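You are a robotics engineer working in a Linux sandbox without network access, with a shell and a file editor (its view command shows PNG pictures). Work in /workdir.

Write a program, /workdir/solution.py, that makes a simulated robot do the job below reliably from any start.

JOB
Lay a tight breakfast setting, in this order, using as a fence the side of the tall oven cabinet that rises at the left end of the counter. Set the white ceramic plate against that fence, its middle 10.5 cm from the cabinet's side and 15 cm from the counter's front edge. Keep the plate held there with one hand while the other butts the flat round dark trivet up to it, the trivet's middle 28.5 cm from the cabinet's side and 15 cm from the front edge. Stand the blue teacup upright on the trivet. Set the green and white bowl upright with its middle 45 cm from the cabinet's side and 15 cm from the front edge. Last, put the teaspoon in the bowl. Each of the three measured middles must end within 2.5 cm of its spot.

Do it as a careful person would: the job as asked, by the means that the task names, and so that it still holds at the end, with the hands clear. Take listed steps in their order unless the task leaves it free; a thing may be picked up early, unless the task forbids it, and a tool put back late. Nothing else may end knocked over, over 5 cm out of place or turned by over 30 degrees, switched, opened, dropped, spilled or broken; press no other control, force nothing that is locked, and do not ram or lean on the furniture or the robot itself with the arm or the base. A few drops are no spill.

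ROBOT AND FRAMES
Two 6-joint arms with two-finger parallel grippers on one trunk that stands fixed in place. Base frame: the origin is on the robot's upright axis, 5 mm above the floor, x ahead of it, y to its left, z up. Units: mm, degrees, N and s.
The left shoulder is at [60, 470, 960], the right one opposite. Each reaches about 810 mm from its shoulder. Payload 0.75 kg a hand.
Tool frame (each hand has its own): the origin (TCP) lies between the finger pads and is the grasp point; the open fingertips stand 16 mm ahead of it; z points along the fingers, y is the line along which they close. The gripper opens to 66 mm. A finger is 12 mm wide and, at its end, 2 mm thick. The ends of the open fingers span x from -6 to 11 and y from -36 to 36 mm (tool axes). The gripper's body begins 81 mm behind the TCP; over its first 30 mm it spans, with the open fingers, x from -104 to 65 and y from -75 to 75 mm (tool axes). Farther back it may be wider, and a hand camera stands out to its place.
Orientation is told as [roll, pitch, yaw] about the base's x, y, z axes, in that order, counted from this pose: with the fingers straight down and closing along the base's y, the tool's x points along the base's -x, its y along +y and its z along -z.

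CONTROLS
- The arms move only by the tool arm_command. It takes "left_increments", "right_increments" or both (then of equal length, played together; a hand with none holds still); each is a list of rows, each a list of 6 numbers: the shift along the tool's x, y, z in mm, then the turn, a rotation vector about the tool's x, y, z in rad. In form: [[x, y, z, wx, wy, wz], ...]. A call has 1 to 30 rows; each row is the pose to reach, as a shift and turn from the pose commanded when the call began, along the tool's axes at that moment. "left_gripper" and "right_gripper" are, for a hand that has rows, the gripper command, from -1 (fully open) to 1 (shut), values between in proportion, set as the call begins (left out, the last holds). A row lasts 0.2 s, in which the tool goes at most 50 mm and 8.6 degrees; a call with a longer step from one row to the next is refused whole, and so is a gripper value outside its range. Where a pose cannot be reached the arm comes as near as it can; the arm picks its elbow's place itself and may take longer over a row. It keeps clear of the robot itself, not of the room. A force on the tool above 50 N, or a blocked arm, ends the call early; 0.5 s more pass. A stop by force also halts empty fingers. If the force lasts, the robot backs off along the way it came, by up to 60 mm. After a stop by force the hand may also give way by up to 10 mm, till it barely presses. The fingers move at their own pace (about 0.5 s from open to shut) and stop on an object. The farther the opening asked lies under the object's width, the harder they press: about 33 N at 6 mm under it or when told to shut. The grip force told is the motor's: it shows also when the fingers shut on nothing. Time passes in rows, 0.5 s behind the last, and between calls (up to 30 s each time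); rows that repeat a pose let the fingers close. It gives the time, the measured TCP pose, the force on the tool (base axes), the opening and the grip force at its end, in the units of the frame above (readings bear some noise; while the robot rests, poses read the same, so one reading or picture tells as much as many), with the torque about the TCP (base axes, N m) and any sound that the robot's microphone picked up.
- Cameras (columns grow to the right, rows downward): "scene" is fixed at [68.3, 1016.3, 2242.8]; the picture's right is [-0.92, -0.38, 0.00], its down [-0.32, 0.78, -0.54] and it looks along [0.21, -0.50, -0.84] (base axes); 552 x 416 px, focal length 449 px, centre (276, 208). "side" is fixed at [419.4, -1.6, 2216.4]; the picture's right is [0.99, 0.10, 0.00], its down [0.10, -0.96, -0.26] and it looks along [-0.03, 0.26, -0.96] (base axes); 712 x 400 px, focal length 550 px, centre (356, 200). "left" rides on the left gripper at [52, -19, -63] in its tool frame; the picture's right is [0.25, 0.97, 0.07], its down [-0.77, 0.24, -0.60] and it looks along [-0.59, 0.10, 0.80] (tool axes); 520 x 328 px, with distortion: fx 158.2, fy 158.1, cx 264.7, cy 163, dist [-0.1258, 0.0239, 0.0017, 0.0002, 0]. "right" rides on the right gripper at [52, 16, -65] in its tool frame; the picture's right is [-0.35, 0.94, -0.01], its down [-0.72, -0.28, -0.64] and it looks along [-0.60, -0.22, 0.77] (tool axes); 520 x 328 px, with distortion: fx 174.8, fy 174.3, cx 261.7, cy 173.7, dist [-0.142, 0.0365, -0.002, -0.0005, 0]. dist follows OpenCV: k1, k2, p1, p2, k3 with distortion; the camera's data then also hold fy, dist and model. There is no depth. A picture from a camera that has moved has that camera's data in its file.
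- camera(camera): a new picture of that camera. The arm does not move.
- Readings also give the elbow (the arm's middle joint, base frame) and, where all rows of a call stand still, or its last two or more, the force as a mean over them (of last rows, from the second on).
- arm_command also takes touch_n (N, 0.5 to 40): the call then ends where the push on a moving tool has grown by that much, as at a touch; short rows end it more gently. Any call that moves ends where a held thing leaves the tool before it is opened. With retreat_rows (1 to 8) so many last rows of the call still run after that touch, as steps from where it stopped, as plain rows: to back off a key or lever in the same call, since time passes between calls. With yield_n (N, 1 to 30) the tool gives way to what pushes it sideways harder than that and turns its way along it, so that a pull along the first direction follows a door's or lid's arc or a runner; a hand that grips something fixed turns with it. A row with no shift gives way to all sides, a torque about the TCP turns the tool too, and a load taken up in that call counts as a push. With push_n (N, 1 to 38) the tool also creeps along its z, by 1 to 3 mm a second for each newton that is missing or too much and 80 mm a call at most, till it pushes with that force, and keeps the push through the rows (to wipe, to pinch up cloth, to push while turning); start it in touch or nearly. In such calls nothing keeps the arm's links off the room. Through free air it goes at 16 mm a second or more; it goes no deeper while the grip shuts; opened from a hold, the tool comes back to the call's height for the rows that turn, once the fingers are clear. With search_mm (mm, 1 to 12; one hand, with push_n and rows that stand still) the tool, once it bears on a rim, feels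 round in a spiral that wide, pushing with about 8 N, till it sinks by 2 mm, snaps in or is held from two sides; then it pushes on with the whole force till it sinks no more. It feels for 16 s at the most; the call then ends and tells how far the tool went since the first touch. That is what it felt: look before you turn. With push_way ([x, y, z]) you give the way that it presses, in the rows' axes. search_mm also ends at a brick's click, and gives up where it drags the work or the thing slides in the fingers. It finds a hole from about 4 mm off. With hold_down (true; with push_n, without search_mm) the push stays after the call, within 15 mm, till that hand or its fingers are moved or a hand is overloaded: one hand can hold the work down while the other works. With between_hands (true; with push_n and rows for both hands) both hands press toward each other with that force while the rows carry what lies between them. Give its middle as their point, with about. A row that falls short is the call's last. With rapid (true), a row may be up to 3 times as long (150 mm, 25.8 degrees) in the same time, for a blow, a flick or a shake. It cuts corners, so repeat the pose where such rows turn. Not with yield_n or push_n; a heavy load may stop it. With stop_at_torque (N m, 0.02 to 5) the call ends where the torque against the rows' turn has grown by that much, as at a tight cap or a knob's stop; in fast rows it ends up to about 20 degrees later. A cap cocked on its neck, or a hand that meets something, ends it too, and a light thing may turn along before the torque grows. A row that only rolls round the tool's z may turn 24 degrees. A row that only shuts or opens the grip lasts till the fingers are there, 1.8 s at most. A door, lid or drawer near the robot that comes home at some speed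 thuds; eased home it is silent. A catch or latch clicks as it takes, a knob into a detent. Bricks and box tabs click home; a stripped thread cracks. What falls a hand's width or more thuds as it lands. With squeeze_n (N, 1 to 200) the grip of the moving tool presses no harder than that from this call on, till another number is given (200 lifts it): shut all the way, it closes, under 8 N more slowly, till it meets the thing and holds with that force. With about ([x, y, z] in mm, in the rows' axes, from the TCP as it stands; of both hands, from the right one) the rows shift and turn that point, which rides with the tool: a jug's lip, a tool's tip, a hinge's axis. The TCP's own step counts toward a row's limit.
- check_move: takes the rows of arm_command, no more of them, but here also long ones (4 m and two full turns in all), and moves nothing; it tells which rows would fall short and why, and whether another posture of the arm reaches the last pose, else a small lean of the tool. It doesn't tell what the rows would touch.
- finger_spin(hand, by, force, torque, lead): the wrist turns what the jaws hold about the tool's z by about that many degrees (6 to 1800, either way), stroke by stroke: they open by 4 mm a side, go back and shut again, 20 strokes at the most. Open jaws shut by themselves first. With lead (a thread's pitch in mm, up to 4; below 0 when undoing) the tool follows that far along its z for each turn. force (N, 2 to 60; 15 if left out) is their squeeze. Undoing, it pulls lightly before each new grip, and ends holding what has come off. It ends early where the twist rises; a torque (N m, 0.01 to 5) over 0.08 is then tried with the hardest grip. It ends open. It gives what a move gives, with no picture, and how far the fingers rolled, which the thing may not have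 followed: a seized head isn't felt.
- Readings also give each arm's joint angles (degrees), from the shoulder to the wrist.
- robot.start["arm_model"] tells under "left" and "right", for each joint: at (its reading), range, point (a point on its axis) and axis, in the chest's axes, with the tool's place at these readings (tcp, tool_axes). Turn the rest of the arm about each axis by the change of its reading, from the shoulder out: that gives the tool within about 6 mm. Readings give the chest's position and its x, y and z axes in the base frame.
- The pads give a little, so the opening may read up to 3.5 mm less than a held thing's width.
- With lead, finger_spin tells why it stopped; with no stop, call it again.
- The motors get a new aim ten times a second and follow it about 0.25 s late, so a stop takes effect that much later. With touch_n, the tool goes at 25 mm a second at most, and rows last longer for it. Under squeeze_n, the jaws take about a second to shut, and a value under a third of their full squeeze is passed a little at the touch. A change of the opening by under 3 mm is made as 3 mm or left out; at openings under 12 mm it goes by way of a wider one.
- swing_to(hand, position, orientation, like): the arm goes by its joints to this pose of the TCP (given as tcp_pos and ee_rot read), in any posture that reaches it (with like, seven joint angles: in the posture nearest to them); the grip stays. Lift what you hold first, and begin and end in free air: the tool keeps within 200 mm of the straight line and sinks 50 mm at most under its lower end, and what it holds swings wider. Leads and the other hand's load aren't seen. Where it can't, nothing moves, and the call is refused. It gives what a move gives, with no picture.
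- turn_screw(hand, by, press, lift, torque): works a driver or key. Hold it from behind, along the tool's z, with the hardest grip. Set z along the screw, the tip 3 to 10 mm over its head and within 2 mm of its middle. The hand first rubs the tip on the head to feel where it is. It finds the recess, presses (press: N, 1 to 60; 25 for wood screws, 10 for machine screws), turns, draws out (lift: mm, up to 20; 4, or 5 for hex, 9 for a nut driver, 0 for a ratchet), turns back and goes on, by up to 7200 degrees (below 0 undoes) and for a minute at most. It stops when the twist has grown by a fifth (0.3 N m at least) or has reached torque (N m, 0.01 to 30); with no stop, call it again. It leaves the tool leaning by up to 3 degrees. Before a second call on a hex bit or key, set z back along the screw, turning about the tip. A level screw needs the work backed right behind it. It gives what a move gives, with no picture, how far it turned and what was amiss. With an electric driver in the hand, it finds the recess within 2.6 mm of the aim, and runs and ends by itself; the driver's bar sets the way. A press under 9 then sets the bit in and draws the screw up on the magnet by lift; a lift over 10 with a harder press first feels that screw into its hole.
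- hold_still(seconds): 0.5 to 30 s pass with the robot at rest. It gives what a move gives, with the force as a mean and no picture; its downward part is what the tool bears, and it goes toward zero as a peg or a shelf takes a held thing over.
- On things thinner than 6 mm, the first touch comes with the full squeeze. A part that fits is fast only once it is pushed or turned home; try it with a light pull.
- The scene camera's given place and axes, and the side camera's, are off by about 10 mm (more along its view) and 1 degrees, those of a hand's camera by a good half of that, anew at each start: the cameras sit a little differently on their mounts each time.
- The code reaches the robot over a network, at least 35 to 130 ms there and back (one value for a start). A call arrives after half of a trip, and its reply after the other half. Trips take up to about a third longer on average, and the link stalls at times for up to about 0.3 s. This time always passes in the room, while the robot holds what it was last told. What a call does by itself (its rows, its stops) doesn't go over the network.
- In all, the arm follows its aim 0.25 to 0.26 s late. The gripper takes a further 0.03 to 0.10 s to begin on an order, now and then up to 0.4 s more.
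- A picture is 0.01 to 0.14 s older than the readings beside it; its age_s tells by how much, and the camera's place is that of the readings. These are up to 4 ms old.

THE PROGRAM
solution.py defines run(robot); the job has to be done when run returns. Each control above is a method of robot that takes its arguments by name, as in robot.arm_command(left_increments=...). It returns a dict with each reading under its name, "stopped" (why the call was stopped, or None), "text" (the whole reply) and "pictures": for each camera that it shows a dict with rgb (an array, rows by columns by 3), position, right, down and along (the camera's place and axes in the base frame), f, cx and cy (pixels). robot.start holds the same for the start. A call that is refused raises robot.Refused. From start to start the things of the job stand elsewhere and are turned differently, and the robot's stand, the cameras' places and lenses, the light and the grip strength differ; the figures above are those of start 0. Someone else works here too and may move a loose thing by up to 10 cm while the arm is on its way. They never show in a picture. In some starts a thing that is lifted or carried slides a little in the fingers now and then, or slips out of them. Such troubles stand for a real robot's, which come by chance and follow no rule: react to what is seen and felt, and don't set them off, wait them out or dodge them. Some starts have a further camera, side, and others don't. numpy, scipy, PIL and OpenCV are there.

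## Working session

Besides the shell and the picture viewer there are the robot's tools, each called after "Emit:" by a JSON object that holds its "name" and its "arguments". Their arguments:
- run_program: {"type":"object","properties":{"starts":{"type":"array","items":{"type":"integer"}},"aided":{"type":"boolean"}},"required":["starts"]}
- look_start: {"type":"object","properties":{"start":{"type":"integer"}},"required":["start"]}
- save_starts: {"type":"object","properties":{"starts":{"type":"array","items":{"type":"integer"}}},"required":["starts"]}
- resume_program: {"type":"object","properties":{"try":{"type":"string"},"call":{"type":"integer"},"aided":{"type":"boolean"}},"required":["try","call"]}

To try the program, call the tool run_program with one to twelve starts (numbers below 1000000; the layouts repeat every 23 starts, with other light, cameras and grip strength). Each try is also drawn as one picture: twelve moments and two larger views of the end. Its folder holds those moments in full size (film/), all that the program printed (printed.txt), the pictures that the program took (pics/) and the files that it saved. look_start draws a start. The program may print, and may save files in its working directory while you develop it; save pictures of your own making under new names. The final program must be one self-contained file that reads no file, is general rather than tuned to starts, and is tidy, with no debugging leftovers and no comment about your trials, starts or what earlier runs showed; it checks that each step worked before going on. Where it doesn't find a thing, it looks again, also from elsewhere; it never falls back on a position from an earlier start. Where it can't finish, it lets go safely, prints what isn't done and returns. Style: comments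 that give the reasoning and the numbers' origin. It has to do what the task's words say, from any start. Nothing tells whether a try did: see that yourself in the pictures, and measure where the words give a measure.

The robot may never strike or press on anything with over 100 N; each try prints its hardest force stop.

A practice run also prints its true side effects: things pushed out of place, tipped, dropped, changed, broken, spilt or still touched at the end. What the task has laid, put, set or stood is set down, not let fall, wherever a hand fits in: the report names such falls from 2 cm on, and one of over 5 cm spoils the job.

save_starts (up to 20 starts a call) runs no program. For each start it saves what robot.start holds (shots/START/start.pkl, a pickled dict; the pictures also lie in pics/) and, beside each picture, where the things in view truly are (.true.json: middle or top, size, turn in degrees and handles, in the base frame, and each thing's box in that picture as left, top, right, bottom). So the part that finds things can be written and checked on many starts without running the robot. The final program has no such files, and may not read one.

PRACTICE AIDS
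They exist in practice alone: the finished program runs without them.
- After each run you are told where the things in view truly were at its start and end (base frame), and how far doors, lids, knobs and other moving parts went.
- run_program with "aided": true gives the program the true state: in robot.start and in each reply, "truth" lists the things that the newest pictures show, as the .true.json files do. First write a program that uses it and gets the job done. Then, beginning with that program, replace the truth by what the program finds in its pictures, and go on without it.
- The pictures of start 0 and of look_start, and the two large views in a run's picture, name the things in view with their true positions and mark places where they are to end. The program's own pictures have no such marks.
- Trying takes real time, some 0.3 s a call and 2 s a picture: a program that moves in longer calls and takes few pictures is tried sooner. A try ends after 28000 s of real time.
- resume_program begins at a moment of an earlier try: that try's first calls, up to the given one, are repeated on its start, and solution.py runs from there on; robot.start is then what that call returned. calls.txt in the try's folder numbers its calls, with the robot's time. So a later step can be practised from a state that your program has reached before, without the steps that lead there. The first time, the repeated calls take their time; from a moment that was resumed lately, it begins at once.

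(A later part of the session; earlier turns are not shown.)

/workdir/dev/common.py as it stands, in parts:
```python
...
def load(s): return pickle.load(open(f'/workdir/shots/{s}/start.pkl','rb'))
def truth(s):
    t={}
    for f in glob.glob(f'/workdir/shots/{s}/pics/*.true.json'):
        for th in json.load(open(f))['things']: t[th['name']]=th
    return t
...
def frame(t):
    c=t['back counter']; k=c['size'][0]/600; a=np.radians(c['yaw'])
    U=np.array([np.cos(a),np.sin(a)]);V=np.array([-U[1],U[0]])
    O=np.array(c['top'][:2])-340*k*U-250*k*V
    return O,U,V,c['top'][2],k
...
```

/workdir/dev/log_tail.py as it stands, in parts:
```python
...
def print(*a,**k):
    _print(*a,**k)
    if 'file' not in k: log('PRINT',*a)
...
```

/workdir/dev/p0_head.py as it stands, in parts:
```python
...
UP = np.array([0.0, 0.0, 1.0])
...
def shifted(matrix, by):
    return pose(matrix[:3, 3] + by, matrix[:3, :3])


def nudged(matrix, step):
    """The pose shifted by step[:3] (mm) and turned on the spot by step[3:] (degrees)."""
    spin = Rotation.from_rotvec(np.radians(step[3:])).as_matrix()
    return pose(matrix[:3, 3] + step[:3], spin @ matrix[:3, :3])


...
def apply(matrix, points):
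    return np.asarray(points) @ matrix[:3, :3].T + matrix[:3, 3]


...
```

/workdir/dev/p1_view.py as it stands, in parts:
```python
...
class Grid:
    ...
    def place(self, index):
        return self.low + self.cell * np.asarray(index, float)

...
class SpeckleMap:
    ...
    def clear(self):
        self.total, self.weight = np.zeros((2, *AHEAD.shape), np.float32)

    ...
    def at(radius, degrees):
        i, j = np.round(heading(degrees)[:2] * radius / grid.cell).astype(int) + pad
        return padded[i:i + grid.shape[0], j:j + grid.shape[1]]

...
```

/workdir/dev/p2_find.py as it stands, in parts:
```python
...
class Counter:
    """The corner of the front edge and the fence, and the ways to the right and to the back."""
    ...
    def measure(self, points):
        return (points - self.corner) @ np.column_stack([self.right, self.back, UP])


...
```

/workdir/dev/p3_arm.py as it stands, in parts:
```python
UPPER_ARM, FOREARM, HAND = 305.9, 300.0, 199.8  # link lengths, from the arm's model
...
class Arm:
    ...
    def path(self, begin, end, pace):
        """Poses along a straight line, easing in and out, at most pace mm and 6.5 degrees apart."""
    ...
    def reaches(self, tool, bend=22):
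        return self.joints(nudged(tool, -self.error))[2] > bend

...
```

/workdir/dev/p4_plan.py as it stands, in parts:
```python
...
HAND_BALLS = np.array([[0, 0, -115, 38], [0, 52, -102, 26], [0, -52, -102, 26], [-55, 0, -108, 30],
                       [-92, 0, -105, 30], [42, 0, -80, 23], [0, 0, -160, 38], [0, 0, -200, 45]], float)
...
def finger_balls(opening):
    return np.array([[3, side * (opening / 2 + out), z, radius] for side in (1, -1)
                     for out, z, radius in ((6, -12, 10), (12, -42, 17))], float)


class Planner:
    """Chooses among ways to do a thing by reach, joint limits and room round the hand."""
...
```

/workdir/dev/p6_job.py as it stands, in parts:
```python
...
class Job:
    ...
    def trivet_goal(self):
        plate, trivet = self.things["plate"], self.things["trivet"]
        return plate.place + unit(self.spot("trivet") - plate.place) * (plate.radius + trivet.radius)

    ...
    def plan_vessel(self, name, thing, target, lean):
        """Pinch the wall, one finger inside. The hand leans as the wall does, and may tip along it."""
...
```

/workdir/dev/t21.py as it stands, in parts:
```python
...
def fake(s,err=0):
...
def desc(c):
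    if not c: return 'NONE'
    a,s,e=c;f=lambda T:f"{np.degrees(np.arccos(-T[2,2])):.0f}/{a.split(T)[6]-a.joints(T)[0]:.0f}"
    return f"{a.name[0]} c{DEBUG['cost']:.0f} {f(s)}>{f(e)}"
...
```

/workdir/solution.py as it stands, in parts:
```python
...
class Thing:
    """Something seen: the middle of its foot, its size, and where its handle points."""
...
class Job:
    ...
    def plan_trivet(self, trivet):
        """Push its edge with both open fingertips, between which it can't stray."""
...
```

```bash
cd /workdir/dev; cat p4_plan.py p5_scene.py
```

```text
# The hand as balls (tool x, y, z and radius): palm, finger rail, the bulky housing, camera, wrist.
HAND_BALLS = np.array([[0, 0, -115, 38], [0, 52, -102, 26], [0, -52, -102, 26], [-55, 0, -108, 30],
                       [-92, 0, -105, 30], [42, 0, -80, 23], [0, 0, -160, 38], [0, 0, -200, 45]], float)
TALLEST = 230.0  # the tallest of the other things on the counter, a canister
TRAVEL = 165.0  # the TCP's height on the way: over boxes and jars, the wrist under the wall cabinets


def finger_balls(opening):
    return np.array([[3, side * (opening / 2 + out), z, radius] for side in (1, -1)
                     for out, z, radius in ((6, -12, 10), (12, -42, 17))], float)


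class Planner:
    """Chooses among ways to do a thing by reach, joint limits and room round the hand."""

    def __init__(self, counter, things, bare):
        self.counter, self.things = counter, things
        # Whatever was not seen to be bare counter may hold something tall, if a jar fits there.
        unknown = ~bare & (counter.measure(AHEAD.points(0.0))[..., 1] > 20)
        unknown = cv2.morphologyEx(unknown.astype(np.uint8), cv2.MORPH_OPEN, disc(30 / AHEAD.cell))
        self.room = AHEAD.cell * (ndimage.distance_transform_edt(1 - unknown) - ndimage.distance_transform_edt(unknown))

    def cost(self, arm, tool, opening, touched, gone=None):
        """How awkward a pose is; infinite if it can't be reached or would hit something."""
        read = nudged(tool, -arm.error)
        joints = arm.joints(read)
        if joints[2] > 155 or not arm.reaches(shifted(tool, 12 * UP), bend=12):
            return np.inf
        forearm = arm.forearm(joints)
        twist, pitch, roll = Rotation.from_matrix(forearm[:3, :3].T @ read[:3, :3]).as_euler("ZYZ", degrees=True)
        if abs(twist) > 120 or pitch > 120 or abs(roll) > 160:
            return np.inf
        strain = np.maximum([30 - joints[2], 20 - pitch, abs(roll) / 4 - 25], 0).sum() + abs(roll) / 30

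        balls = np.vstack([finger_balls(opening), HAND_BALLS])
        points = np.vstack([apply(tool, balls[:, :3]), apply(forearm, np.arange(0, FOREARM, 50)[:, None] * UP)])
        radii = np.r_[balls[:, 3], np.full(len(points) - len(balls), 40.0)]
        u, v, h = self.counter.measure(points).T
        gaps = [2 * (np.hypot(np.minimum(v, 0), np.maximum(h, 0)) - radii)[4:],  # heights are well known
                np.hypot(np.maximum(u, 0), np.minimum(v + 25, 0)) - radii]  # dials stand out from the oven
        for name, thing in self.things.items():
            beside = np.linalg.norm((points - thing.place)[:, :2], axis=1) - thing.radius
            gap = np.hypot(np.maximum(beside, 0), np.maximum(points[:, 2] - thing.place[2] - thing.height, 0)) - radii
            if name != gone:
                gaps.append(gap[4:] if name in touched or thing.height < 30 else gap)
        gap = np.concatenate(gaps).min()
        if gap < 0:
            return np.inf
        doubtful = (np.maximum(AHEAD.sample(self.room, points), h - TALLEST) - radii).min()
        return strain + 2 * max(20 - gap, 0) + 0.7 * max(20 - doubtful, 0)

    def choose(self, arms, starts, ends, opening, touched):
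        """The best (arm, start, end), or None.

        starts lists (dislike, pose) for taking hold, and ends(pose) does the same for letting go.
        """
        rated = [(dislike + self.cost(arm, start, opening, touched), arm, start)
                 for dislike, start in starts for arm in arms]
        least, best = np.inf, None
        for cost, arm, start in sorted(rated, key=lambda option: option[0]):
            if cost >= least:
                break
            for dislike, end in ends(start):
                if cost + dislike < least:
                    total = cost + dislike + self.cost(arm, end, opening, touched, touched[0])
                    if total < least:
                        least, best = total, (arm, start, end)
        DEBUG['cost'] = least
        return best


# Scores under which a find is more likely some other thing's edge.
SURE = {"plate": 0.45, "trivet": 0.42, "cup": 0.3, "bowl": 0.45, "spoon": 0.33}


class Scene:
    """What the robot knows of the counter and the things on it, and its ways of looking."""

    def __init__(self, robot, arms):
        self.robot, self.arms = robot, arms
        self.fixed = [name for name in ("side", "scene") if name in robot.start["pictures"]]
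        self.map = SpeckleMap(900.0)  # a worktop's usual height, until the pictures tell better
        self.located = []
        self.open_views = {arm.name: [] for arm in arms}
        self.counter, self.things = None, {}
        self.vacated = np.zeros(AHEAD.shape, bool)

    def fixed_views(self):
        return [View(name, self.robot.camera(camera=name)["pictures"][name]) for name in self.fixed]

    def hand_view(self, arm):
        arm.take(self.robot.hold_still(seconds=0.5))  # the picture lags the readings
        view = View(arm.name, self.robot.camera(camera=arm.name)["pictures"][arm.name], arm.read)
        if arm.mount_error is None and arm.opening > WIDE_OPEN - 1:
            self.open_views[arm.name].append(view)
            arm.mount_error = mount_error(self.open_views[arm.name]) if len(self.open_views[arm.name]) > 1 else None
        if arm.mount_error is not None:
            view.mount = shifted(view.mount, arm.mount_error)
        view.correct(arm.error)
        return view

    def park(self, arm):
        """Hold the hand before the chest, clear of the counter and looking across it."""
        self.travel(arm, pose([175, 250 * arm.side, 1150], attitude(-55 * arm.side, 0)))

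    def travel(self, arm, goal):
        """Go up, across and down, unless the goal is close by."""
        change = difference(goal, arm.tool)
        if np.linalg.norm(change[:2]) > 45 or np.linalg.norm(change[3:]) > 25:
            for tool in (arm.tool, goal):
                rise = self.map.z + TRAVEL - tool[2, 3]
                if rise > 10:
                    arm.move(arm.eased(shifted(tool, rise * UP)))
        if np.linalg.norm(change) > 12:
            arm.move(goal)

    def get_ready(self, arm):
        """From a start that may be low or beside the cabinet: back first, then up and across."""
        x, y, z = arm.read[:3, 3]
        out = y * arm.side
        if out > 330:
            if z < 1000:
                arm.move(pose([min(x, 185), y, 1000], arm.read[:3, :3]))
            x = 150 if out > 560 else 190
            arm.move(pose([x, y, max(z, 1000)], arm.read[:3, :3]))
            inward = attitude(-80 * arm.side, 0)  # turns the bulky housing away from the cabinet
            arm.move(pose([x, y, 1130], inward))
            if out > 500:
                arm.move(pose([175, arm.shoulder[1], 1130], inward))
        self.park(arm)
        arm.grip(WIDE_OPEN)

    def rough_trivet(self):
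        """A first idea of where the work is: the place of the trivet on which the views agree most."""
        spots = [spot_trivet(view, self.map.z) for view in self.fixed_views()]
        for ahead, inward, toward in ((0, 0, 55), (40, 70, 15), (40, 70, -25)):
            for arm in self.arms:
                arm.move(pose([175 + ahead, (250 - inward) * arm.side, 1150], attitude(-toward * arm.side, ahead / 3)))
                spots.append(spot_trivet(self.hand_view(arm), self.map.z))
                self.park(arm)
            groups = [[(score, other) for score, other in spots if score > 0.7 and np.linalg.norm(other - place) < 90]
                      for _, place in spots]
            best = max(groups, key=lambda group: sum(score - 0.65 for score, _ in group))
            if len(best) > 1 or best and best[0][0] > 0.93:
                return np.mean([place for _, place in best], axis=0)
        raise Trouble("the trivet is nowhere to be seen")

    def survey_from(self, arm, place):
        """Add a picture from over this place to the map; False if the arm can't get there."""
        toward = azimuth(place - arm.shoulder)
        tools = [pose(np.r_[place[:2], self.map.z + 180], attitude(toward, tilt, -toward)) for tilt in range(0, 35, 5)]
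        tools = [tool for tool in tools if arm.joints(tool)[2] > 30]
        if not tools:
            return False
        for inward in (0, 40, 80):  # over something dark, the fingertips don't show
            arm.move(shifted(tools[0], -inward * heading(toward + 60 * arm.side)))
            view = self.hand_view(arm)
            if arm.mount_error is not None:
                break
        if not self.located:
            self.map.add(view)
        self.include(view)
        return True

    def include(self, view):
        if self.map.locate(view):
            self.located.append(view)
            self.map.adjust(self.located)

    def survey(self):
        """Map the counter, find its front edge and the fence, and see where everything is."""
        left, right = self.arms
        for arm in self.arms:
            self.get_ready(arm)
        trivet, fixed = self.rough_trivet(), self.fixed_views()
        self.survey_from(left, trivet + [-45, 120, 0])
        for view in fixed:
            self.include(view)
        for leftward in (230, 320, 400):  # step by step, so as to stop well before the cabinet
            self.counter = find_counter(self.located, self.map.z, trivet)
            if self.counter and self.counter.measure(left.tool[:3, 3])[0] < 290:
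                break
            self.survey_from(left, trivet + [-45, leftward, 0])
        for arm in (right, left):
            self.park(left if arm is right else right)
            if self.survey_from(arm, trivet + [-20, -130, 0]):
                break
        for view in fixed:
            if view not in self.located:
                self.include(view)
        self.counter = find_counter(self.located, self.map.z, trivet)
        if self.counter is None:
            raise Trouble("the counter's front edge and the cabinet's side can't be made out")
        for view in self.located:
            self.map.confirm(view)
            for arm in self.arms:
                if arm.name == view.name:
                    arm.error = view.error
        for name in ("trivet", "plate", "bowl", "cup", "spoon"):
            self.find(name, self.located)

    def look(self, arm):
        """New pictures from this hand and the fixed cameras; they also tell where the hand truly is."""
        views, view = [], self.hand_view(arm)
        if self.map.locate(view):
            arm.error = view.error
            self.map.confirm(view)
            self.map.add(view)
        views.append(view)
        for view in self.fixed_views():
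            for earlier in self.located:
                if earlier.name == view.name:
                    view.correct(earlier.error)
                    view.white = earlier.white
                    views.append(view)
        return views

    def find(self, name, views, near=None, reach=125, lifted=0.0):
        """Seek a thing within reach of a place, or all over the counter, and remember it."""
        if near is None:
            corners = np.array([self.counter.at(u, v) for u in (-20, 950) for v in (-40, 500)])
            grid = Grid(corners.min(0), corners.max(0), 2.0)
            u, v, _ = np.moveaxis(self.counter.measure(grid.points(0.0)), 2, 0)
            allowed = (u > 40) & (v > 10) & (v < 450)
        else:
            grid = Grid.around(near, reach + 120, 2.0)
            allowed = np.hypot(grid.x - near[0], grid.y - near[1]) < reach
        z = self.map.z + lifted
        thing = find_spoon(views, z, grid, allowed) if name == "spoon" else find_round(name, views, z, grid, allowed)
        DEBUG['found'] = thing
        if thing.score < SURE[name]:
            return None
        if name == "cup":
            thing.handle = find_handle(views, thing)
        self.things[name] = thing
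        self.vacated |= np.hypot(AHEAD.x - thing.place[0], AHEAD.y - thing.place[1]) < thing.radius * (name != "spoon")
        return thing

    def planner(self):
        return Planner(self.counter, self.things, self.map.bare | self.vacated)

    def look_at(self, place, arms):
        """Look at a place from above with whichever of these hands gets there best."""
        toward = [azimuth(place - arm.shoulder) for arm in arms]
        axes = [(tilt / 5 + abs(roll) / 10, attitude(a, tilt, roll))
                for a in toward for tilt in range(0, 55, 10) for roll in (0, 35, -35)]
        options = [(dislike, pose(place + a[:, 2] * 155 / a[2, 2], a)) for dislike, a in axes]
        choice = self.planner().choose(arms, options, lambda tool: [(0, tool)], WIDE_OPEN, [None])
        if choice is None:
            return []
        for arm in arms:
            if arm is not choice[0]:
                self.park(arm)
        self.travel(*choice[:2])
        return self.look(choice[0])

    def seek(self, name, near, arms, views=None):
        """Find a thing that should be near a place; if it isn't there, look all along the counter."""
        self.things.pop(name, None)
        places = [self.counter.at(u, v) for u in (250, 450, 650, 800) for v in (130, 300)]
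        if near is not None:
            thing = views and self.find(name, views, near)
            if thing:
                return thing
            places = [near] + sorted(places, key=lambda place: np.linalg.norm(place - near))
        for place in places:
            views = self.look_at(place, arms)
            thing = views and (self.find(name, views, place) or self.find(name, views))
            if thing:
                return thing
        raise Trouble(f"the {name} is nowhere to be seen")
```

```bash
cd /workdir/dev; cat p6_job.py log_tail.py common.py mk.sh t21.py
```

```text
# The job's measures: from the cabinet's side and from the front edge.
SPOTS = {"plate": (105, 150), "trivet": (285, 150), "bowl": (450, 150)}
NEAR_ENOUGH = 16.0  # of the 25 mm allowed, the rest is left to errors of measurement


def apart(a, b):
    return np.linalg.norm(flat(a - b))


def on_fingertips(place, axes):
    """The tool pose that stands the fingertips' lower corner on a place."""
    return pose(place - 16 * axes[:, 2] + 6 * abs(axes[2, 0]) * UP, axes)


def carried(tool, origin, target, spin):
    """Where the tool ends if what it holds goes from origin to target, turned by the matrix spin."""
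    return pose(target + spin @ (tool[:3, 3] - origin), spin @ tool[:3, :3])


class Job:
    def __init__(self, robot):
        self.left, self.right = arms = Arm(robot, "left"), Arm(robot, "right")
        self.scene = Scene(robot, arms)
        self.things = self.scene.things
        self.holder = None  # the hand that is holding the plate
        self.shortfalls = []

    def free_arms(self):
        return [arm for arm in (self.right, self.left) if arm is not self.holder and arm.mount_error is not None]

    def spot(self, name):
        return self.scene.counter.at(*SPOTS[name])

    def see(self, name, near, arm):
        return self.scene.seek(name, near, self.free_arms(), self.scene.look(arm))

    def close_in(self, name, plan):
        """Hover before a thing and look, until the plan still fits what is seen from there."""
        thing = self.things.get(name) or self.scene.seek(name, None, self.free_arms())
        hovering = None
        for looks in range(5):
            choice = plan(thing)
            if choice is None:
                raise Trouble(f"no hand can get at the {name}")
            arm, start, _ = choice
            hover = arm.eased(backed_off(start, 90))
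            if arm is hovering and np.linalg.norm(difference(hover, arm.tool)) < 30:
                return choice
            for other in self.free_arms():
                if other is not arm:
                    self.scene.park(other)
            self.scene.travel(arm, hover)
            thing, hovering = self.see(name, thing.place, arm), arm
        raise Setback(f"the {name} isn't seen in the same place twice")

    def take_hold(self, arm, tool, opening):
        arm.grip(opening)
        arm.settle(arm.eased(backed_off(tool, 40)))
        arm.stroke(tool, 9)
        arm.grip(0, 32)

    def let_go(self, arm, opening):
        arm.grip(opening)
        arm.move(arm.eased(backed_off(arm.tool, 45)), 14)
        arm.move(arm.eased(backed_off(arm.tool, 60)))
        arm.grip(WIDE_OPEN)

    def plan_plate(self, plate):
        """Pinch the front rim, one finger under it: that leaves the plate's right side free."""
        starts = []
        for aside, tilt, roll in itertools.product((0, 15, -15, 30), (45, 40), (-90, 90)):
            toward = azimuth(self.scene.counter.back) + aside
            rim = plate.place - plate.radius * heading(toward) + (plate.height - 2) * UP
            starts.append((abs(aside) / 3 + 45 - tilt, backed_off(pose(rim, attitude(toward, tilt, roll)), 5)))
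        return self.scene.planner().choose(
            [self.left], starts, lambda tool: [(0, shifted(tool, self.spot("plate") - plate.place))], 26, ["plate"])

    def set_plate(self):
        arm, held, _ = self.close_in("plate", self.plan_plate)
        self.take_hold(arm, held, 26)
        self.holder = arm
        plate = self.things["plate"]
        counter = self.scene.counter
        for gap, pace in ((20, 14), (-4, 5)):  # stop short, measure, then press on the fence
            if not 1 < arm.opening < 15:
                raise Setback("the plate's rim is not between the fingers")
            place = counter.at(plate.radius + gap, SPOTS["plate"][1])
            start, held = held, shifted(held, place - plate.place)
            arm.stroke(held, pace, start)
            plate = self.see("plate", place, arm)
        if apart(plate.place, self.spot("plate")) > NEAR_ENOUGH:
            raise Setback("the plate is off its spot")

    def trivet_goal(self):
        plate, trivet = self.things["plate"], self.things["trivet"]
        return plate.place + unit(self.spot("trivet") - plate.place) * (plate.radius + trivet.radius)

    def plan_trivet(self, trivet):
        """Push its edge with both open fingertips, between which it can't stray."""
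        goal = self.trivet_goal()
        behind = np.sqrt(trivet.radius ** 2 - (WIDE_OPEN / 2) ** 2) + 5

        def pushing(place, gap, roll):
            for aside, tilt in itertools.product((0, 9, -9, 18, -18), range(-25, 56, 5)):
                toward = azimuth(goal - trivet.place) + aside
                tips = place - (behind + gap) * heading(toward)
                yield abs(aside) / 4 + abs(tilt) / 5, on_fingertips(tips, attitude(toward, tilt, roll))

        def ends(start):
            ahead = start[:3, 1] @ np.cross(UP, goal - trivet.place) > 0
            return pushing(goal, 0, 0 if ahead else 180)

        starts = [*pushing(trivet.place, 9, 0), *pushing(trivet.place, 9, 180)]
        return self.scene.planner().choose(self.free_arms(), starts, ends, WIDE_OPEN, ["trivet"])

    def butt_trivet(self):
        trivet = self.things.get("trivet") or self.scene.seek("trivet", None, self.free_arms())
        if self.holder and self.plan_trivet(trivet) is None:
            self.shortfalls.append("holding the plate while the trivet was butted up to it: "
                                   "only the hand that held the plate can reach there")
            self.let_go(self.holder, 26)
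            self.holder = None
        arm, start, end = self.close_in("trivet", self.plan_trivet)
        arm.settle(arm.eased(backed_off(start, 35)))
        start, end = shifted(start, -5 * UP), shifted(end, -5 * UP)
        arm.stroke(start, 9)
        arm.stroke(end, 12, start)
        arm.stroke(shifted(end, flat(difference(end, arm.tool))), 4, end)
        arm.stroke(arm.eased(shifted(arm.tool, 15 * unit(flat(start[:3, 3] - end[:3, 3])) + 15 * UP)), 10)
        arm.move(arm.eased(backed_off(arm.tool, 85)))
        trivet = self.see("trivet", self.spot("trivet"), arm)
        if apart(trivet.place, self.spot("trivet")) > NEAR_ENOUGH + 3:
            raise Setback("the trivet is off its spot")
        if self.holder:
            self.let_go(self.holder, 26)
            self.holder = None

    def plan_vessel(self, name, thing, target, lean):
        """Pinch the wall, one finger inside. The hand leans as the wall does, and may tip along it."""
        starts = []
        for around, tip, roll in itertools.product(range(0, 360, 10), range(-55, 56, 5), (90, -90)):
            out = heading(around)
            if thing.handle is None or out @ thing.handle < 0.6:
                rim = thing.place + (thing.radius - 2) * out + thing.height * UP
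                axes = attitude(around + 180, lean, roll) @ turn([0, 1, 0], tip)
                starts.append((abs(tip) / 4, backed_off(pose(rim, axes), -5)))

        def ends(tool):
            return [(abs(yaw) / 10, carried(tool, thing.place, target, turn(UP, yaw))) for yaw in range(-90, 91, 15)]

        return self.scene.planner().choose(self.free_arms(), starts, ends, 34, [name])

    def move_vessel(self, name, target, lean):
        arm, start, end = self.close_in(name, lambda thing: self.plan_vessel(name, thing, target, lean))
        self.take_hold(arm, start, 34)
        inward = 25 * unit(flat(target - self.things[name].place))
        arm.stroke(shifted(start, 12 * UP), 6)
        arm.move(shifted(start, 30 * UP + inward), 9)
        self.scene.find(name, self.scene.look(arm), self.things[name].place + inward, 30, 30)
        above = shifted(end, (start[2, 3] + 30 - end[2, 3]) * UP)
        arm.move(above, 16)
        held = self.scene.find(name, self.scene.look(arm), target, 30, 30)
        if held:
            end = shifted(end, flat(target - held.place + difference(arm.tool, above)[:3]))
        arm.stroke(shifted(end, -4 * UP), 6)
        self.let_go(arm, 34)
        if apart(self.see(name, target, arm).place, target) > NEAR_ENOUGH:
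            raise Setback(f"the {name} is off its spot")

    def stand_cup(self):
        trivet = self.things["trivet"]
        self.move_vessel("cup", trivet.place + trivet.height * UP, 5)

    def set_bowl(self):
        self.move_vessel("bowl", self.spot("bowl"), 15)

    def plan_spoon(self, spoon, may_pause=True):
        """Pinch the handle; lay the head on the bowl's floor and the handle on its rim.

        A far spoon takes a leaning grip, which may not fit into the bowl. Then the plan ends on
        the counter instead, near enough for an upright grip.
        """
        bowl, planner, starts = self.things["bowl"], self.scene.planner(), []
        for toward, tilt, side, along in itertools.product(range(0, 360, 20), range(0, 46, 5), (1, -1), (8, 28)):
            z = attitude(toward, tilt)[:, 2]
            y = side * unit(np.cross(z, spoon.handle))
            if tilt or not toward:
                starts.append((tilt / 4 + 40 * abs(y[2]) + along / 8,
                               on_fingertips(spoon.place + along * spoon.handle, np.column_stack([np.cross(y, z), y, z]))))
        head = spoon.place - spoon.radius * spoon.handle + 8 * UP
        pauses = [self.scene.counter.at(u, v) for u in (620, 660, 700) for v in (110, 150) if may_pause]

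        def ends(tool):
            for yaw, slope in itertools.product(range(-180, 180, 15), (30, 24)):
                out = turn(UP, yaw) @ spoon.handle
                spin = turn(np.cross(out, UP), slope) @ turn(UP, yaw)
                rim = bowl.place + (bowl.radius - 2) * out + (bowl.height + 8) * UP
                chord = 2 * (bowl.radius - 4) * np.cos(np.radians(slope))
                yield abs(yaw) / 30 + (30 - slope) / 2, carried(tool, head, rim - chord * spin @ spoon.handle, spin)
            for place in pauses:
                yield 50 + max(90 - AHEAD.sample(planner.room, [place])[0], 0), shifted(tool, place - spoon.place)

        return planner.choose(self.free_arms(), starts, ends, 30, ["spoon", "bowl"])

    def put_spoon(self):
        arm, start, end = self.close_in("spoon", self.plan_spoon)
        if end[2, 3] < start[2, 3] + 1:
            self.take_hold(arm, shifted(start, -4 * UP), 30)
            arm.move(arm.eased(shifted(start, 18 * UP)), 9)
            arm.move(shifted(end, 18 * UP), 20)
            arm.stroke(shifted(end, -3 * UP), 6)
            self.let_go(arm, 30)
            self.things["spoon"].place += difference(end, start)[:3]
            arm, start, end = self.close_in("spoon", lambda spoon: self.plan_spoon(spoon, False))
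        self.take_hold(arm, shifted(start, -4 * UP), 30)
        bowl = self.things["bowl"]
        arm.move(arm.eased(shifted(start, (bowl.height + 45) * UP)), 16)
        self.scene.find("spoon", self.scene.look(arm), start[:3, 3], 60, bowl.height + 45)
        arm.move(arm.eased(shifted(end, 75 * UP)), 20)
        arm.settle(shifted(end, 30 * UP))
        self.scene.find("spoon", self.scene.look(arm), bowl.place, 60, 60)
        arm.stroke(end, 6)
        self.scene.find("spoon", self.scene.look(arm), bowl.place, 60, 30)
        self.let_go(arm, 22)
        self.scene.find("spoon", self.scene.look(arm), bowl.place, 60, 30)


def run(robot):
    job = Job(robot)
    try:
        job.scene.survey()
        for step in (job.set_plate, job.butt_trivet, job.stand_cup, job.set_bowl, job.put_spoon):
            step()
    except (Setback, Trouble) as problem:
        print("Not done:", problem)
    for arm in job.scene.arms:
        job.scene.park(arm)
    job.scene.fixed_views()


import pickle, time, traceback
np.set_printoptions(precision=1,suppress=True,linewidth=220)
LOG=open('log.txt','w');REC=[];TRUTH={};NAMES={'plate':'side plate','trivet':'round trivet','cup':'teacup','bowl':'cereal bowl','spoon':'teaspoon'}
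def log(*a,**k): print(*a,**k,file=LOG,flush=True)
def tframe():
    c=TRUTH['back counter']; k=c['size'][0]/600; U=heading(c['yaw']);V=np.cross(UP,U)
    return Counter(np.array(c['top'])-340*k*U-250*k*V,U,V)
def tr(n):
    t=TRUTH.get(NAMES[n])
    if not t: return ''
    C=tframe();c=np.array(t['centre'],float)
    if n=='cup': c=c-13*unit(flat(np.array(t['handles'][0])-c))
    return f"TRUE {C.measure(c)[:2].round()} z{np.array(t['foot_top_z'])-C.corner[2]} tilt {t['tilt']} yaw {t['yaw']}"
class Spy:
    def __init__(s,r):
        s.r=r;s.start=r.start;s.Refused=r.Refused;s.n=0;s.upd(r.start)
        if globals().get('NOSIDE'): s.start['pictures'].pop('side',None)
    def upd(s,r):
        t=r.get('truth')
        if t:
            for x in (t['things'] if isinstance(t,dict) else t): TRUTH[x['name']]=x
        if 'left_tcp_pos' in r: s.last=r
        return r
    def __getattr__(s,n):
        def f(**k): s.n+=1;return s.upd(getattr(s.r,n)(**k))
        return f
def wrap(cls,name,after):
    f=getattr(cls,name)
    def g(self,*a,**k):
        try: r=f(self,*a,**k)
        except Exception as e: log('  !!',name,repr(e)[:300]);raise
        after(self,r,*a,**k);return r
    setattr(cls,name,g)
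SC=[]
def uvh(T): return (SC[0].counter.measure(T[:3,3]) if SC and SC[0].counter else T[:3,3]).round()
wrap(Scene,'__init__',lambda s,r,*a:SC.append(s))
wrap(Arm,'stroke',lambda s,r,goal,*a,**k:log(f'   #{s.robot.n} mv',s.name[0],uvh(goal),'miss',difference(s.tool,goal),'J',np.round(s.robot.last[s.name+'_joint angles']).astype(int),'o',s.opening))
wrap(Arm,'grip',lambda s,r,*a,**k:log(f'   #{s.robot.n} grip',s.name[0],a,k,s.opening,uvh(s.tool)))
wrap(SpeckleMap,'locate',lambda s,r,v:log('  locate',v.name,v.count,v.error))
def _found(s,r,name,views,near=None,reach=125,lifted=0.):
    t=DEBUG['found'];log('  find',name,'OK' if r else 'NO',f'{t.score:.2f} r{t.radius}',s.counter.measure(t.place).round(),'' if t.handle is None else round(azimuth(t.handle)),tr(name))
    REC.append(dict(name=name,views=[v.__dict__ for v in views],near=near,reach=reach,lifted=lifted,z=s.map.z,counter=s.counter.__dict__,truth=dict(TRUTH),found=t.__dict__))
wrap(Scene,'find',_found)
wrap(Planner,'choose',lambda s,r,*a,**k:log('  plan',f"{DEBUG['cost']:.0f}",*((r[0].name,*[(uvh(p),r[0].split(p)[3:].round()) for p in r[1:]]) if r else ())))
_print=print
def print(*a,**k):
    _print(*a,**k)
    if 'file' not in k: log('PRINT',*a)
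_run=run
def run(robot):
    t0=time.process_time()
    try: _run(Spy(robot))
    except Exception: log(traceback.format_exc());raise
    finally:
        log('cpu',time.process_time()-t0,*[n+' '+tr(n) for n in NAMES],sep='\n')
        for r in REC:
            for v in r['views']: v['rgb']=v['rgb'].astype(np.uint8)
        pickle.dump(REC,open('rec.pkl','wb'))
        if SC: cv2.imwrite('bare.png',(SC[0].map.bare*200+SC[0].vacated*55).astype(np.uint8)[::-1,::-1])
import pickle, json, glob, numpy as np, cv2
def load(s): return pickle.load(open(f'/workdir/shots/{s}/start.pkl','rb'))
def truth(s):
    t={}
    for f in glob.glob(f'/workdir/shots/{s}/pics/*.true.json'):
        for th in json.load(open(f))['things']: t[th['name']]=th
    return t
def sheet(ims, cols, name, scale=1):
    h=max(i.shape[0] for i in ims); w=max(i.shape[1] for i in ims)
    rows=(len(ims)+cols-1)//cols
    S=np.zeros((rows*h,cols*w,3),np.uint8)
    for k,i in enumerate(ims):
        if i.ndim==2: i=np.dstack([i]*3)
        S[k//cols*h:k//cols*h+i.shape[0],k%cols*w:k%cols*w+i.shape[1]]=i
    if scale!=1: S=cv2.resize(S,None,fx=scale,fy=scale,interpolation=cv2.INTER_AREA if scale<1 else cv2.INTER_CUBIC)
    cv2.imwrite(name,S[:,:,::-1])
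def frame(t):
    c=t['back counter']; k=c['size'][0]/600; a=np.radians(c['yaw'])
    U=np.array([np.cos(a),np.sin(a)]);V=np.array([-U[1],U[0]])
    O=np.array(c['top'][:2])-340*k*U-250*k*V
    return O,U,V,c['top'][2],k
def lib(*files):
    g={}
    for f in files or sorted(glob.glob('/workdir/dev/p[0-9]_*.py')): exec(compile(open(f).read(),f,'exec'),g)
    return g
def surveys():
    for f in sorted(glob.glob('/workdir/runs/00[67]_*/log.pkl')):
        s=int(f.split('start')[1].split('/')[0]);yield s,pickle.load(open(f,'rb'))
np.set_printoptions(precision=1,suppress=True,linewidth=200)
def mkviews(G,L):
    R=G['Rotation']
    def mk(c,p,r): return G['View'](c,p,G['pose'](r[c+'_tcp_pos'],R.from_euler('xyz',r[c+'_ee_rot'],degrees=True).as_matrix()@G['FINGERS_DOWN']) if c in('left','right') else None)
    vs=[mk(c,p,r) for tag,c,p,r in L]
    for h in('left','right'):
        e=G['mount_error']([v for v in vs if v.name==h])
        for v in vs:
            if v.name==h and e is not None: v.mount=G['shifted'](v.mount,e);v.correct(v.error)
    return [v for v,l in list(zip(vs,L))[4:] if l[0]=='look' or not v.on_hand]
def regviews(G):
    reg={s:(z,p) for s,z,p in pickle.load(open('/workdir/dev/reg.pkl','rb'))}
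    for s,L in surveys():
        z,P=reg[s];views=mkviews(G,L)
        for v,(p,w) in zip(views,P): v.correct(p);v.white=w
        yield s,z,views
def show(v,P):
    c,seen=v.colours(P);return (np.clip(np.exp(c)-12,0,255)*seen[...,None]).astype(np.uint8)
cd /workdir/dev; cat p[0-9]_*.py log_tail.py > ../solution.py; [ -n "$1" ] && echo "NOSIDE=1" >> ../solution.py; python3 -m py_compile ../solution.py
from common import *
import time,sys,types
G=lib();globals().update(G)
def fake(s,err=0):
    t=truth(s);t={**truth(s+23 if s<17 else s),**t};O,U,V,z,k=frame(t)
    job=Job(types.SimpleNamespace(start=load(s)));S=job.scene;S.counter=Counter(np.r_[O,z],np.r_[U,0],np.r_[V,0]);S.map.z=z
    rng=np.random.default_rng(s)
    for a in S.arms:a.mount_error=0;a.error=err*rng.normal(size=6)*[3,3,3,2.5,2.5,2.5]
    P=lambda n:np.r_[t[n]['centre'][:2],z];h=unit(flat(np.array(t['teacup']['handles'][0])-P('teacup')))
    S.things.update(plate=Thing(P('side plate'),99,20,1),trivet=Thing(P('round trivet'),75,9,1),cup=Thing(P('teacup')-13*h,42,62,1,h),bowl=Thing(P('cereal bowl'),t['cereal bowl']['size'][0]/2-1,t['cereal bowl']['size'][2],1),spoon=Thing(P('teaspoon'),t['teaspoon']['size'][0]/2,14,1,-heading(t['teaspoon']['yaw'])))
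    uv=S.counter.measure(AHEAD.points(z));S.map.bare=(uv[...,1]<440)&(uv[...,0]<1000)
    for n in('honey jar','canister','tissue box','lid'):
        if n in t:S.map.bare&=np.hypot(AHEAD.x-P(n)[0],AHEAD.y-P(n)[1])>t[n]['size'][0]/2+5
    return job
def desc(c):
    if not c: return 'NONE'
    a,s,e=c;f=lambda T:f"{np.degrees(np.arccos(-T[2,2])):.0f}/{a.split(T)[6]-a.joints(T)[0]:.0f}"
    return f"{a.name[0]} c{DEBUG['cost']:.0f} {f(s)}>{f(e)}"
if __name__=='__main__':
  for s in range(23):
    t0=time.time();j=fake(s,int(sys.argv[1]));T=j.things;out=[desc(j.plan_plate(T['plate']))]
    T['plate'].place=j.scene.counter.at(97,150);j.holder=j.left;c=j.plan_trivet(T['trivet']);j.holder=None
    out.append(desc(c or j.plan_trivet(T['trivet'])));T['trivet'].place=j.trivet_goal()
    out.append(desc(j.plan_vessel('cup',T['cup'],T['trivet'].place+9*UP,5)));T['cup'].place=T['trivet'].place+9*UP
    out.append(desc(j.plan_vessel('bowl',T['bowl'],j.spot('bowl'),15)));T['bowl'].place=j.spot('bowl')
    out.append(desc(j.plan_spoon(T['spoon'])))
    print(s,*out,f'{time.time()-t0:.0f}s',sep=' | ')
```

```bash
cd /workdir; ls runs | tail -20; ls runs/012_start0; cat dev/t23.py; cd dev; python3 - <<'E'
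from common import *
for s in range(23):
    t=truth(s);t={**truth(s+23 if s<17 else s),**t};O,U,V,z,k=frame(t)
    f=lambda n:(np.array([(np.array(t[n]['centre'][:2])-O)@U,(np.array(t[n]['centre'][:2])-O)@V]).round().astype(int).tolist() if n in t else None)
    print(s,'O',O.round(),'yaw',round(t['back counter']['yaw']+90),'z',round(z),*[(n[:4],f(n)) for n in ('round trivet','teacup','cereal bowl','teaspoon','honey jar','canister','tissue box')], round(t['teaspoon']['yaw']))
E
```

```text
007_start13
007_start14
007_start16
007_start18
007_start2
007_start35
007_start4
007_start5
007_start6
007_start7
007_start8
008_start36
009_start1
009_start7
010_start1
010_start7
011_start0
012_start0
012_start1
012_start7
bare.png
calls.txt
film
film.png
log.txt
pics
printed.txt
rec.pkl
solution.py
from t21 import *
for s in (1,8,13,18,20,9):
    j=fake(s,1);T=j.things;T['plate'].place=j.scene.counter.at(97,150);T['trivet'].place=j.trivet_goal();c=T['cup'];r=j.right
    d=c.place-r.shoulder;print(s,np.linalg.norm(d[:2]),c.place[2],'handle rel',(azimuth(c.handle)-azimuth(d)+180)%360-180,r.error,np.linalg.norm((c.place-j.left.shoulder)[:2]))
    best={}
    for around,tip,roll in itertools.product(range(0,360,10),range(-55,56,5),(90,-90)):
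        tool=backed_off(pose(c.place+40*heading(around)+62*UP,attitude(around+180,5,roll)@turn([0,1,0],tip)),-5)
        if tool[2,0]>0: continue
        far=np.linalg.norm(backed_off(nudged(shifted(tool,12*UP),-r.error),HAND)[:3,3]-r.shoulder)
        k=int((around-azimuth(d)+180)%360-180);best[k]=min(best.get(k,1e9),far)
    print({k:int(v) for k,v in best.items() if v<612})
0 O [230. 820.] yaw 6 z 925 ('roun', [496, 101]) ('teac', [492, 292]) ('cere', [713, 100]) ('teas', [602, 325]) ('hone', None) ('cani', None) ('tiss', [956, 128]) 39
1 O [359. 412.] yaw 1 z 921 ('roun', [488, 100]) ('teac', [492, 320]) ('cere', [743, 89]) ('teas', [645, 239]) ('hone', None) ('cani', None) ('tiss', None) 83
2 O [315. 369.] yaw 1 z 912 ('roun', [487, 100]) ('teac', [513, 306]) ('cere', [714, 71]) ('teas', [630, 285]) ('hone', None) ('cani', None) ('tiss', [895, 167]) 171
3 O [340. 347.] yaw -5 z 907 ('roun', [489, 100]) ('teac', [379, 319]) ('cere', [752, 77]) ('teas', [506, 294]) ('hone', None) ('cani', None) ('tiss', [907, 183]) -130
4 O [310. 346.] yaw 6 z 908 ('roun', [488, 101]) ('teac', [455, 255]) ('cere', [689, 96]) ('teas', [636, 282]) ('hone', None) ('cani', None) ('tiss', None) -158
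5 O [240. 849.] yaw 5 z 924 ('roun', [501, 102]) ('teac', [412, 388]) ('cere', [769, 139]) ('teas', [633, 287]) ('hone', None) ('cani', None) ('tiss', None) -13
6 O [338. 499.] yaw -6 z 913 ('roun', [488, 100]) ('teac', [498, 317]) ('cere', [715, 68]) ('teas', [591, 266]) ('hone', [739, 325]) ('cani', None) ('tiss', [920, 98]) 152
7 O [337. 480.] yaw 0 z 920 ('roun', [512, 113]) ('teac', [368, 320]) ('cere', [771, 123]) ('teas', [647, 310]) ('hone', None) ('cani', None) ('tiss', [930, 177]) -150
8 O [437. 413.] yaw -7 z 922 ('roun', [487, 100]) ('teac', [509, 304]) ('cere', [711, 113]) ('teas', [618, 281]) ('hone', None) ('cani', None) ('tiss', [897, 162]) -160
9 O [319. 397.] yaw 6 z 916 ('roun', [488, 100]) ('teac', [463, 265]) ('cere', [702, 93]) ('teas', [593, 279]) ('hone', None) ('cani', None) ('tiss', None) -14
10 O [295. 332.] yaw 3 z 893 ('roun', [479, 98]) ('teac', [350, 318]) ('cere', [666, 88]) ('teas', [575, 273]) ('hone', None) ('cani', None) ('tiss', [885, 162]) 174
11 O [316. 422.] yaw 1 z 912 ('roun', [487, 99]) ('teac', [340, 336]) ('cere', [675, 131]) ('teas', [618, 295]) ('hone', None) ('cani', None) ('tiss', [898, 147]) 116
12 O [347. 263.] yaw -6 z 920 ('roun', [508, 77]) ('teac', [386, 331]) ('cere', [715, 91]) ('teas', [552, 302]) ('hone', [677, 373]) ('cani', None) ('tiss', [900, 99]) -18
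13 O [327. 393.] yaw 6 z 917 ('roun', [486, 98]) ('teac', [488, 281]) ('cere', [679, 70]) ('teas', [607, 208]) ('hone', None) ('cani', None) ('tiss', [874, 162]) -79
14 O [313. 710.] yaw 1 z 901 ('roun', [480, 99]) ('teac', [473, 281]) ('cere', [671, 118]) ('teas', [609, 313]) ('hone', None) ('cani', None) ('tiss', None) 146
15 O [317. 325.] yaw 4 z 905 ('roun', [487, 100]) ('teac', [400, 321]) ('cere', [680, 77]) ('teas', [550, 327]) ('hone', None) ('cani', None) ('tiss', None) 140
16 O [217. 721.] yaw 4 z 929 ('roun', [496, 100]) ('teac', [368, 325]) ('cere', [719, 121]) ('teas', [615, 298]) ('hone', None) ('cani', None) ('tiss', None) 80
17 O [222. 802.] yaw 7 z 917 ('roun', [487, 99]) ('teac', [525, 301]) ('cere', [679, 103]) ('teas', [624, 305]) ('hone', [716, 319]) ('cani', None) ('tiss', None) 2
18 O [385. 400.] yaw -4 z 908 ('roun', [487, 100]) ('teac', [491, 273]) ('cere', [773, 103]) ('teas', [628, 280]) ('hone', [712, 305]) ('cani', None) ('tiss', [939, 139]) -178
19 O [307. 391.] yaw 1 z 924 ('roun', [535, 110]) ('teac', [480, 285]) ('cere', [757, 106]) ('teas', [621, 304]) ('hone', [705, 316]) ('cani', None) ('tiss', [920, 147]) 29
20 O [399. 400.] yaw -5 z 910 ('roun', [488, 100]) ('teac', [461, 266]) ('cere', [746, 60]) ('teas', [632, 282]) ('hone', None) ('cani', None) ('tiss', [910, 126]) 80
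21 O [339. 398.] yaw 0 z 918 ('roun', [487, 99]) ('teac', [433, 319]) ('cere', [726, 69]) ('teas', [621, 236]) ('hone', None) ('cani', None) ('tiss', [899, 157]) 81
22 O [336. 354.] yaw -1 z 898 ('roun', [482, 98]) ('teac', [413, 314]) ('cere', [695, 80]) ('teas', [592, 326]) ('hone', None) ('cani', None) ('tiss', None) -93
```

View /workdir/start0/pics/000_side.png

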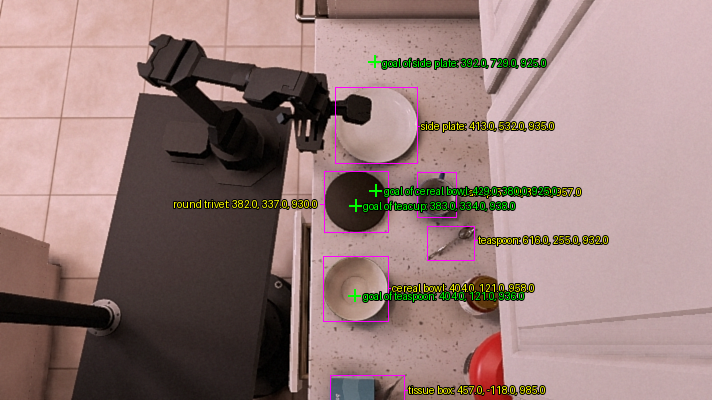

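```bash
cd /workdir/dev; cat > t24.py <<'E'
from t21 import *
import collections
def why(self, arm, tool, opening, touched, gone=None):
    read = nudged(tool, -arm.error)
    joints = arm.joints(read)
    if joints[2] > 155 or not arm.reaches(shifted(tool, 12 * UP), bend=12): return 'reach'
    forearm = arm.forearm(joints)
    twist, pitch, roll = Rotation.from_matrix(forearm[:3, :3].T @ read[:3, :3]).as_euler("ZYZ", degrees=True)
    if abs(twist) > 120: return 'twist'
    if pitch > 120: return 'pitch'
    if abs(roll) > 160: return 'roll'
    balls = np.vstack([finger_balls(opening), HAND_BALLS])
    points = np.vstack([apply(tool, balls[:, :3]), apply(forearm, np.arange(0, FOREARM, 50)[:, None] * UP)])
    radii = np.r_[balls[:, 3], np.full(len(points) - len(balls), 40.0)]
    u, v, h = self.counter.measure(points).T
    g=(np.hypot(np.minimum(v, 0), np.maximum(h, 0)) - radii)[4:]
    if g.min()<0: return f'counter{g.argmin()}'
    g=np.hypot(np.maximum(u, 0), np.minimum(v + 25, 0)) - radii
    if g.min()<0: return f'cab{g.argmin()}'
    for name, thing in self.things.items():
        beside = np.linalg.norm((points - thing.place)[:, :2], axis=1) - thing.radius
        gap = np.hypot(np.maximum(beside, 0), np.maximum(points[:, 2] - thing.place[2] - thing.height, 0)) - radii
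        if name != gone:
            g=(gap[4:] if name in touched or thing.height < 30 else gap)
            if g.min()<0: return name+str(g.argmin())
    return 'ok'
C=collections.Counter();oc=Planner.cost
def cost(s,arm,tool,opening,touched,gone=None):
    C[(arm.name[0],gone is None,why(s,arm,tool,opening,touched,gone))]+=1;return oc(s,arm,tool,opening,touched,gone)
Planner.cost=cost
if __name__=='__main__':
  for s in (1,8,13,18,20,9):
    j=fake(s,1);T=j.things;T['plate'].place=j.scene.counter.at(97,150);T['trivet'].place=j.trivet_goal();C.clear()
    print(s,desc(j.plan_vessel('cup',T['cup'],T['trivet'].place+9*UP,5)),dict(C))
E
python3 t24.py; grep -n "plan\|locate\|find\|PRINT\|!!" ../runs/012_start7/log.txt | head -40; python3 - <<'E'
import sys;sys.path.insert(0,'/workdir/dev')
from common import *
m=load(0)['arm_model']['left']
for j in m['joints'] if 'joints' in m else m: print(j)
E
```

```text
1 NONE {('r', True, 'reach'): 1140, ('l', True, 'reach'): 1150, ('r', True, 'ok'): 8, ('r', True, 'roll'): 2, ('r', False, 'reach'): 104}
8 NONE {('r', True, 'reach'): 1144, ('l', True, 'reach'): 1196, ('r', True, 'ok'): 42, ('r', True, 'roll'): 10, ('r', False, 'reach'): 546}
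13 NONE {('r', True, 'reach'): 1108, ('l', True, 'reach'): 1196, ('r', True, 'ok'): 74, ('r', True, 'roll'): 14, ('r', False, 'reach'): 962}
18 NONE {('r', True, 'reach'): 1082, ('l', True, 'reach'): 1150, ('r', True, 'ok'): 60, ('r', True, 'roll'): 8, ('r', False, 'reach'): 780}
20 NONE {('r', True, 'reach'): 1088, ('l', True, 'reach'): 1150, ('r', True, 'ok'): 52, ('r', True, 'roll'): 10, ('r', False, 'reach'): 676}
9 l c31 55/-22>55/-28 {('r', True, 'reach'): 1180, ('l', True, 'reach'): 1190, ('l', True, 'ok'): 5, ('l', True, 'roll'): 1, ('r', True, 'ok'): 13, ('r', True, 'roll'): 3, ('r', False, 'reach'): 112, ('l', False, 'cab12'): 2, ('l', False, 'cab13'): 1, ('l', False, 'cab14'): 4, ('l', False, 'ok'): 14}
10:  locate left 351 [-0.  0.  0.  0. -0. -0.]
11:  locate side 209 [ 73.5 178.4  58.   -9.    4.5  -0. ]
12:  locate scene 288 [ 3.8 -3.3  8.5 -0.1  0.   0.1]
14:  locate left 196 [-6.7 -4.2  5.9  2.5 -1.3 -0.6]
16:  locate left 205 [-3.  -1.3  3.   2.9 -1.1 -0.9]
21:  locate right 221 [ 1.3  9.2  3.  -0.6 -3.   4.9]
22:  find trivet OK 0.74 r75.0 [514. 113.   0.]  TRUE [512. 113.] z[-2. 10.] tilt 0 yaw 90.0
23:  find plate OK 0.65 r99.0 [304. 152.   0.]  TRUE [300. 150.] z[-1. 19.] tilt 0 yaw -90.0
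24:  find bowl OK 0.70 r75.0 [777. 123.   0.]  TRUE [771. 123.] z[-1. 68.] tilt 0 yaw -16.0
25:  find cup OK 0.64 r42.0 [361. 329.   0.] -115 TRUE [356. 325.] z[-1. 61.] tilt 0 yaw -113.0
26:  find spoon OK 0.62 r70.0 [653. 314.   0.] 32 TRUE [647. 310.] z[-1. 14.] tilt 0 yaw -150.0
27:  plan 2 left (array([304.,  50.,  22.]), array([ -0., -45.,   0., -90.])) (array([105.,  47.,  22.]), array([ -0., -45.,   0., -90.]))
30:  locate left 111 [-1.2 -5.5  4.3  1.3 -2.5 -2.2]
31:  find plate OK 0.60 r99.0 [303. 152.   0.]  TRUE [300. 150.] z[-1. 19.] tilt 0 yaw -90.0
32:  plan 1 left (array([303.,  49.,  22.]), array([ -0., -45.,   0., -90.])) (array([105.,  47.,  22.]), array([ -0., -45.,   0., -90.]))
38:  locate left 0 [-1.2 -5.5  4.3  1.3 -2.5 -2.2]
39:  find plate OK 0.60 r99.0 [120. 151.   0.]  TRUE [118. 149.] z[-1. 20.] tilt 0 yaw -91.0
41:  locate left 0 [-1.2 -5.5  4.3  1.3 -2.5 -2.2]
42:  find plate OK 0.62 r99.0 [ 98. 149.   0.]  TRUE [ 95. 147.] z[-1. 19.] tilt 0 yaw -91.0
43:  plan inf
48:  plan inf
49:PRINT Not done: no hand can get at the trivet
at
range
point
axis
slides
tcp
tool_axes
```

```bash
cd /workdir/dev; diff ../runs/012_start7/solution.py ../solution.py | head -30; cat > t25.py <<'E'
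from t24 import *
R=pickle.load(open('../runs/012_start7/rec.pkl','rb'))
j=fake(7,0);S=j.scene;S.counter=Counter(**R[-1]['counter']);S.map.z=R[-1]['z']
for r in R: S.things[r['name']]=Thing(**r['found'])
j.right.error=np.array([1.3,9.2,3,-.6,-3,4.9]);j.left.error=np.array([-1.2,-5.5,4.3,1.3,-2.5,-2.2])
print(S.counter,S.things)
print(desc(j.plan_trivet(S.things['trivet'])),dict(C))
E
python3 t25.py
```

```text
Counter(corner=array([335.9, 482.5, 919.8]), right=array([-0., -1.,  0.]), back=array([ 1., -0., -0.])) {'plate': Thing(place=array([484.6, 384.3, 919.8]), radius=99.0, height=20.0, score=0.6152827739715576, handle=None), 'trivet': Thing(place=array([446.2, -32. , 919.8]), radius=75.0, height=9.0, score=0.7388790845870972, handle=None), 'cup': Thing(place=array([663. , 119.9, 919.8]), radius=42.0, height=62.0, score=0.6447797417640686, handle=array([-0.4, -0.9,  0. ])), 'bowl': Thing(place=array([ 455.9, -295.3,  919.8]), radius=np.float64(75.0), height=np.float64(68.25), score=0.69559645652771, handle=None), 'spoon': Thing(place=array([ 647.4, -171.7,  919.8]), radius=70.0, height=14.0, score=0.6168097853660583, handle=array([0.8, 0.5, 0. ]))}
r c14 0/37>50/20 {('r', True, 'reach'): 16, ('l', True, 'reach'): 170, ('r', True, 'ok'): 88, ('r', True, 'bowl9'): 8, ('r', True, 'bowl4'): 6, ('r', True, 'bowl6'): 5, ('r', True, 'bowl8'): 21, ('r', True, 'counter4'): 15, ('r', True, 'bowl7'): 2, ('r', True, 'roll'): 9, ('r', False, 'reach'): 1957, ('r', False, 'ok'): 20}
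```

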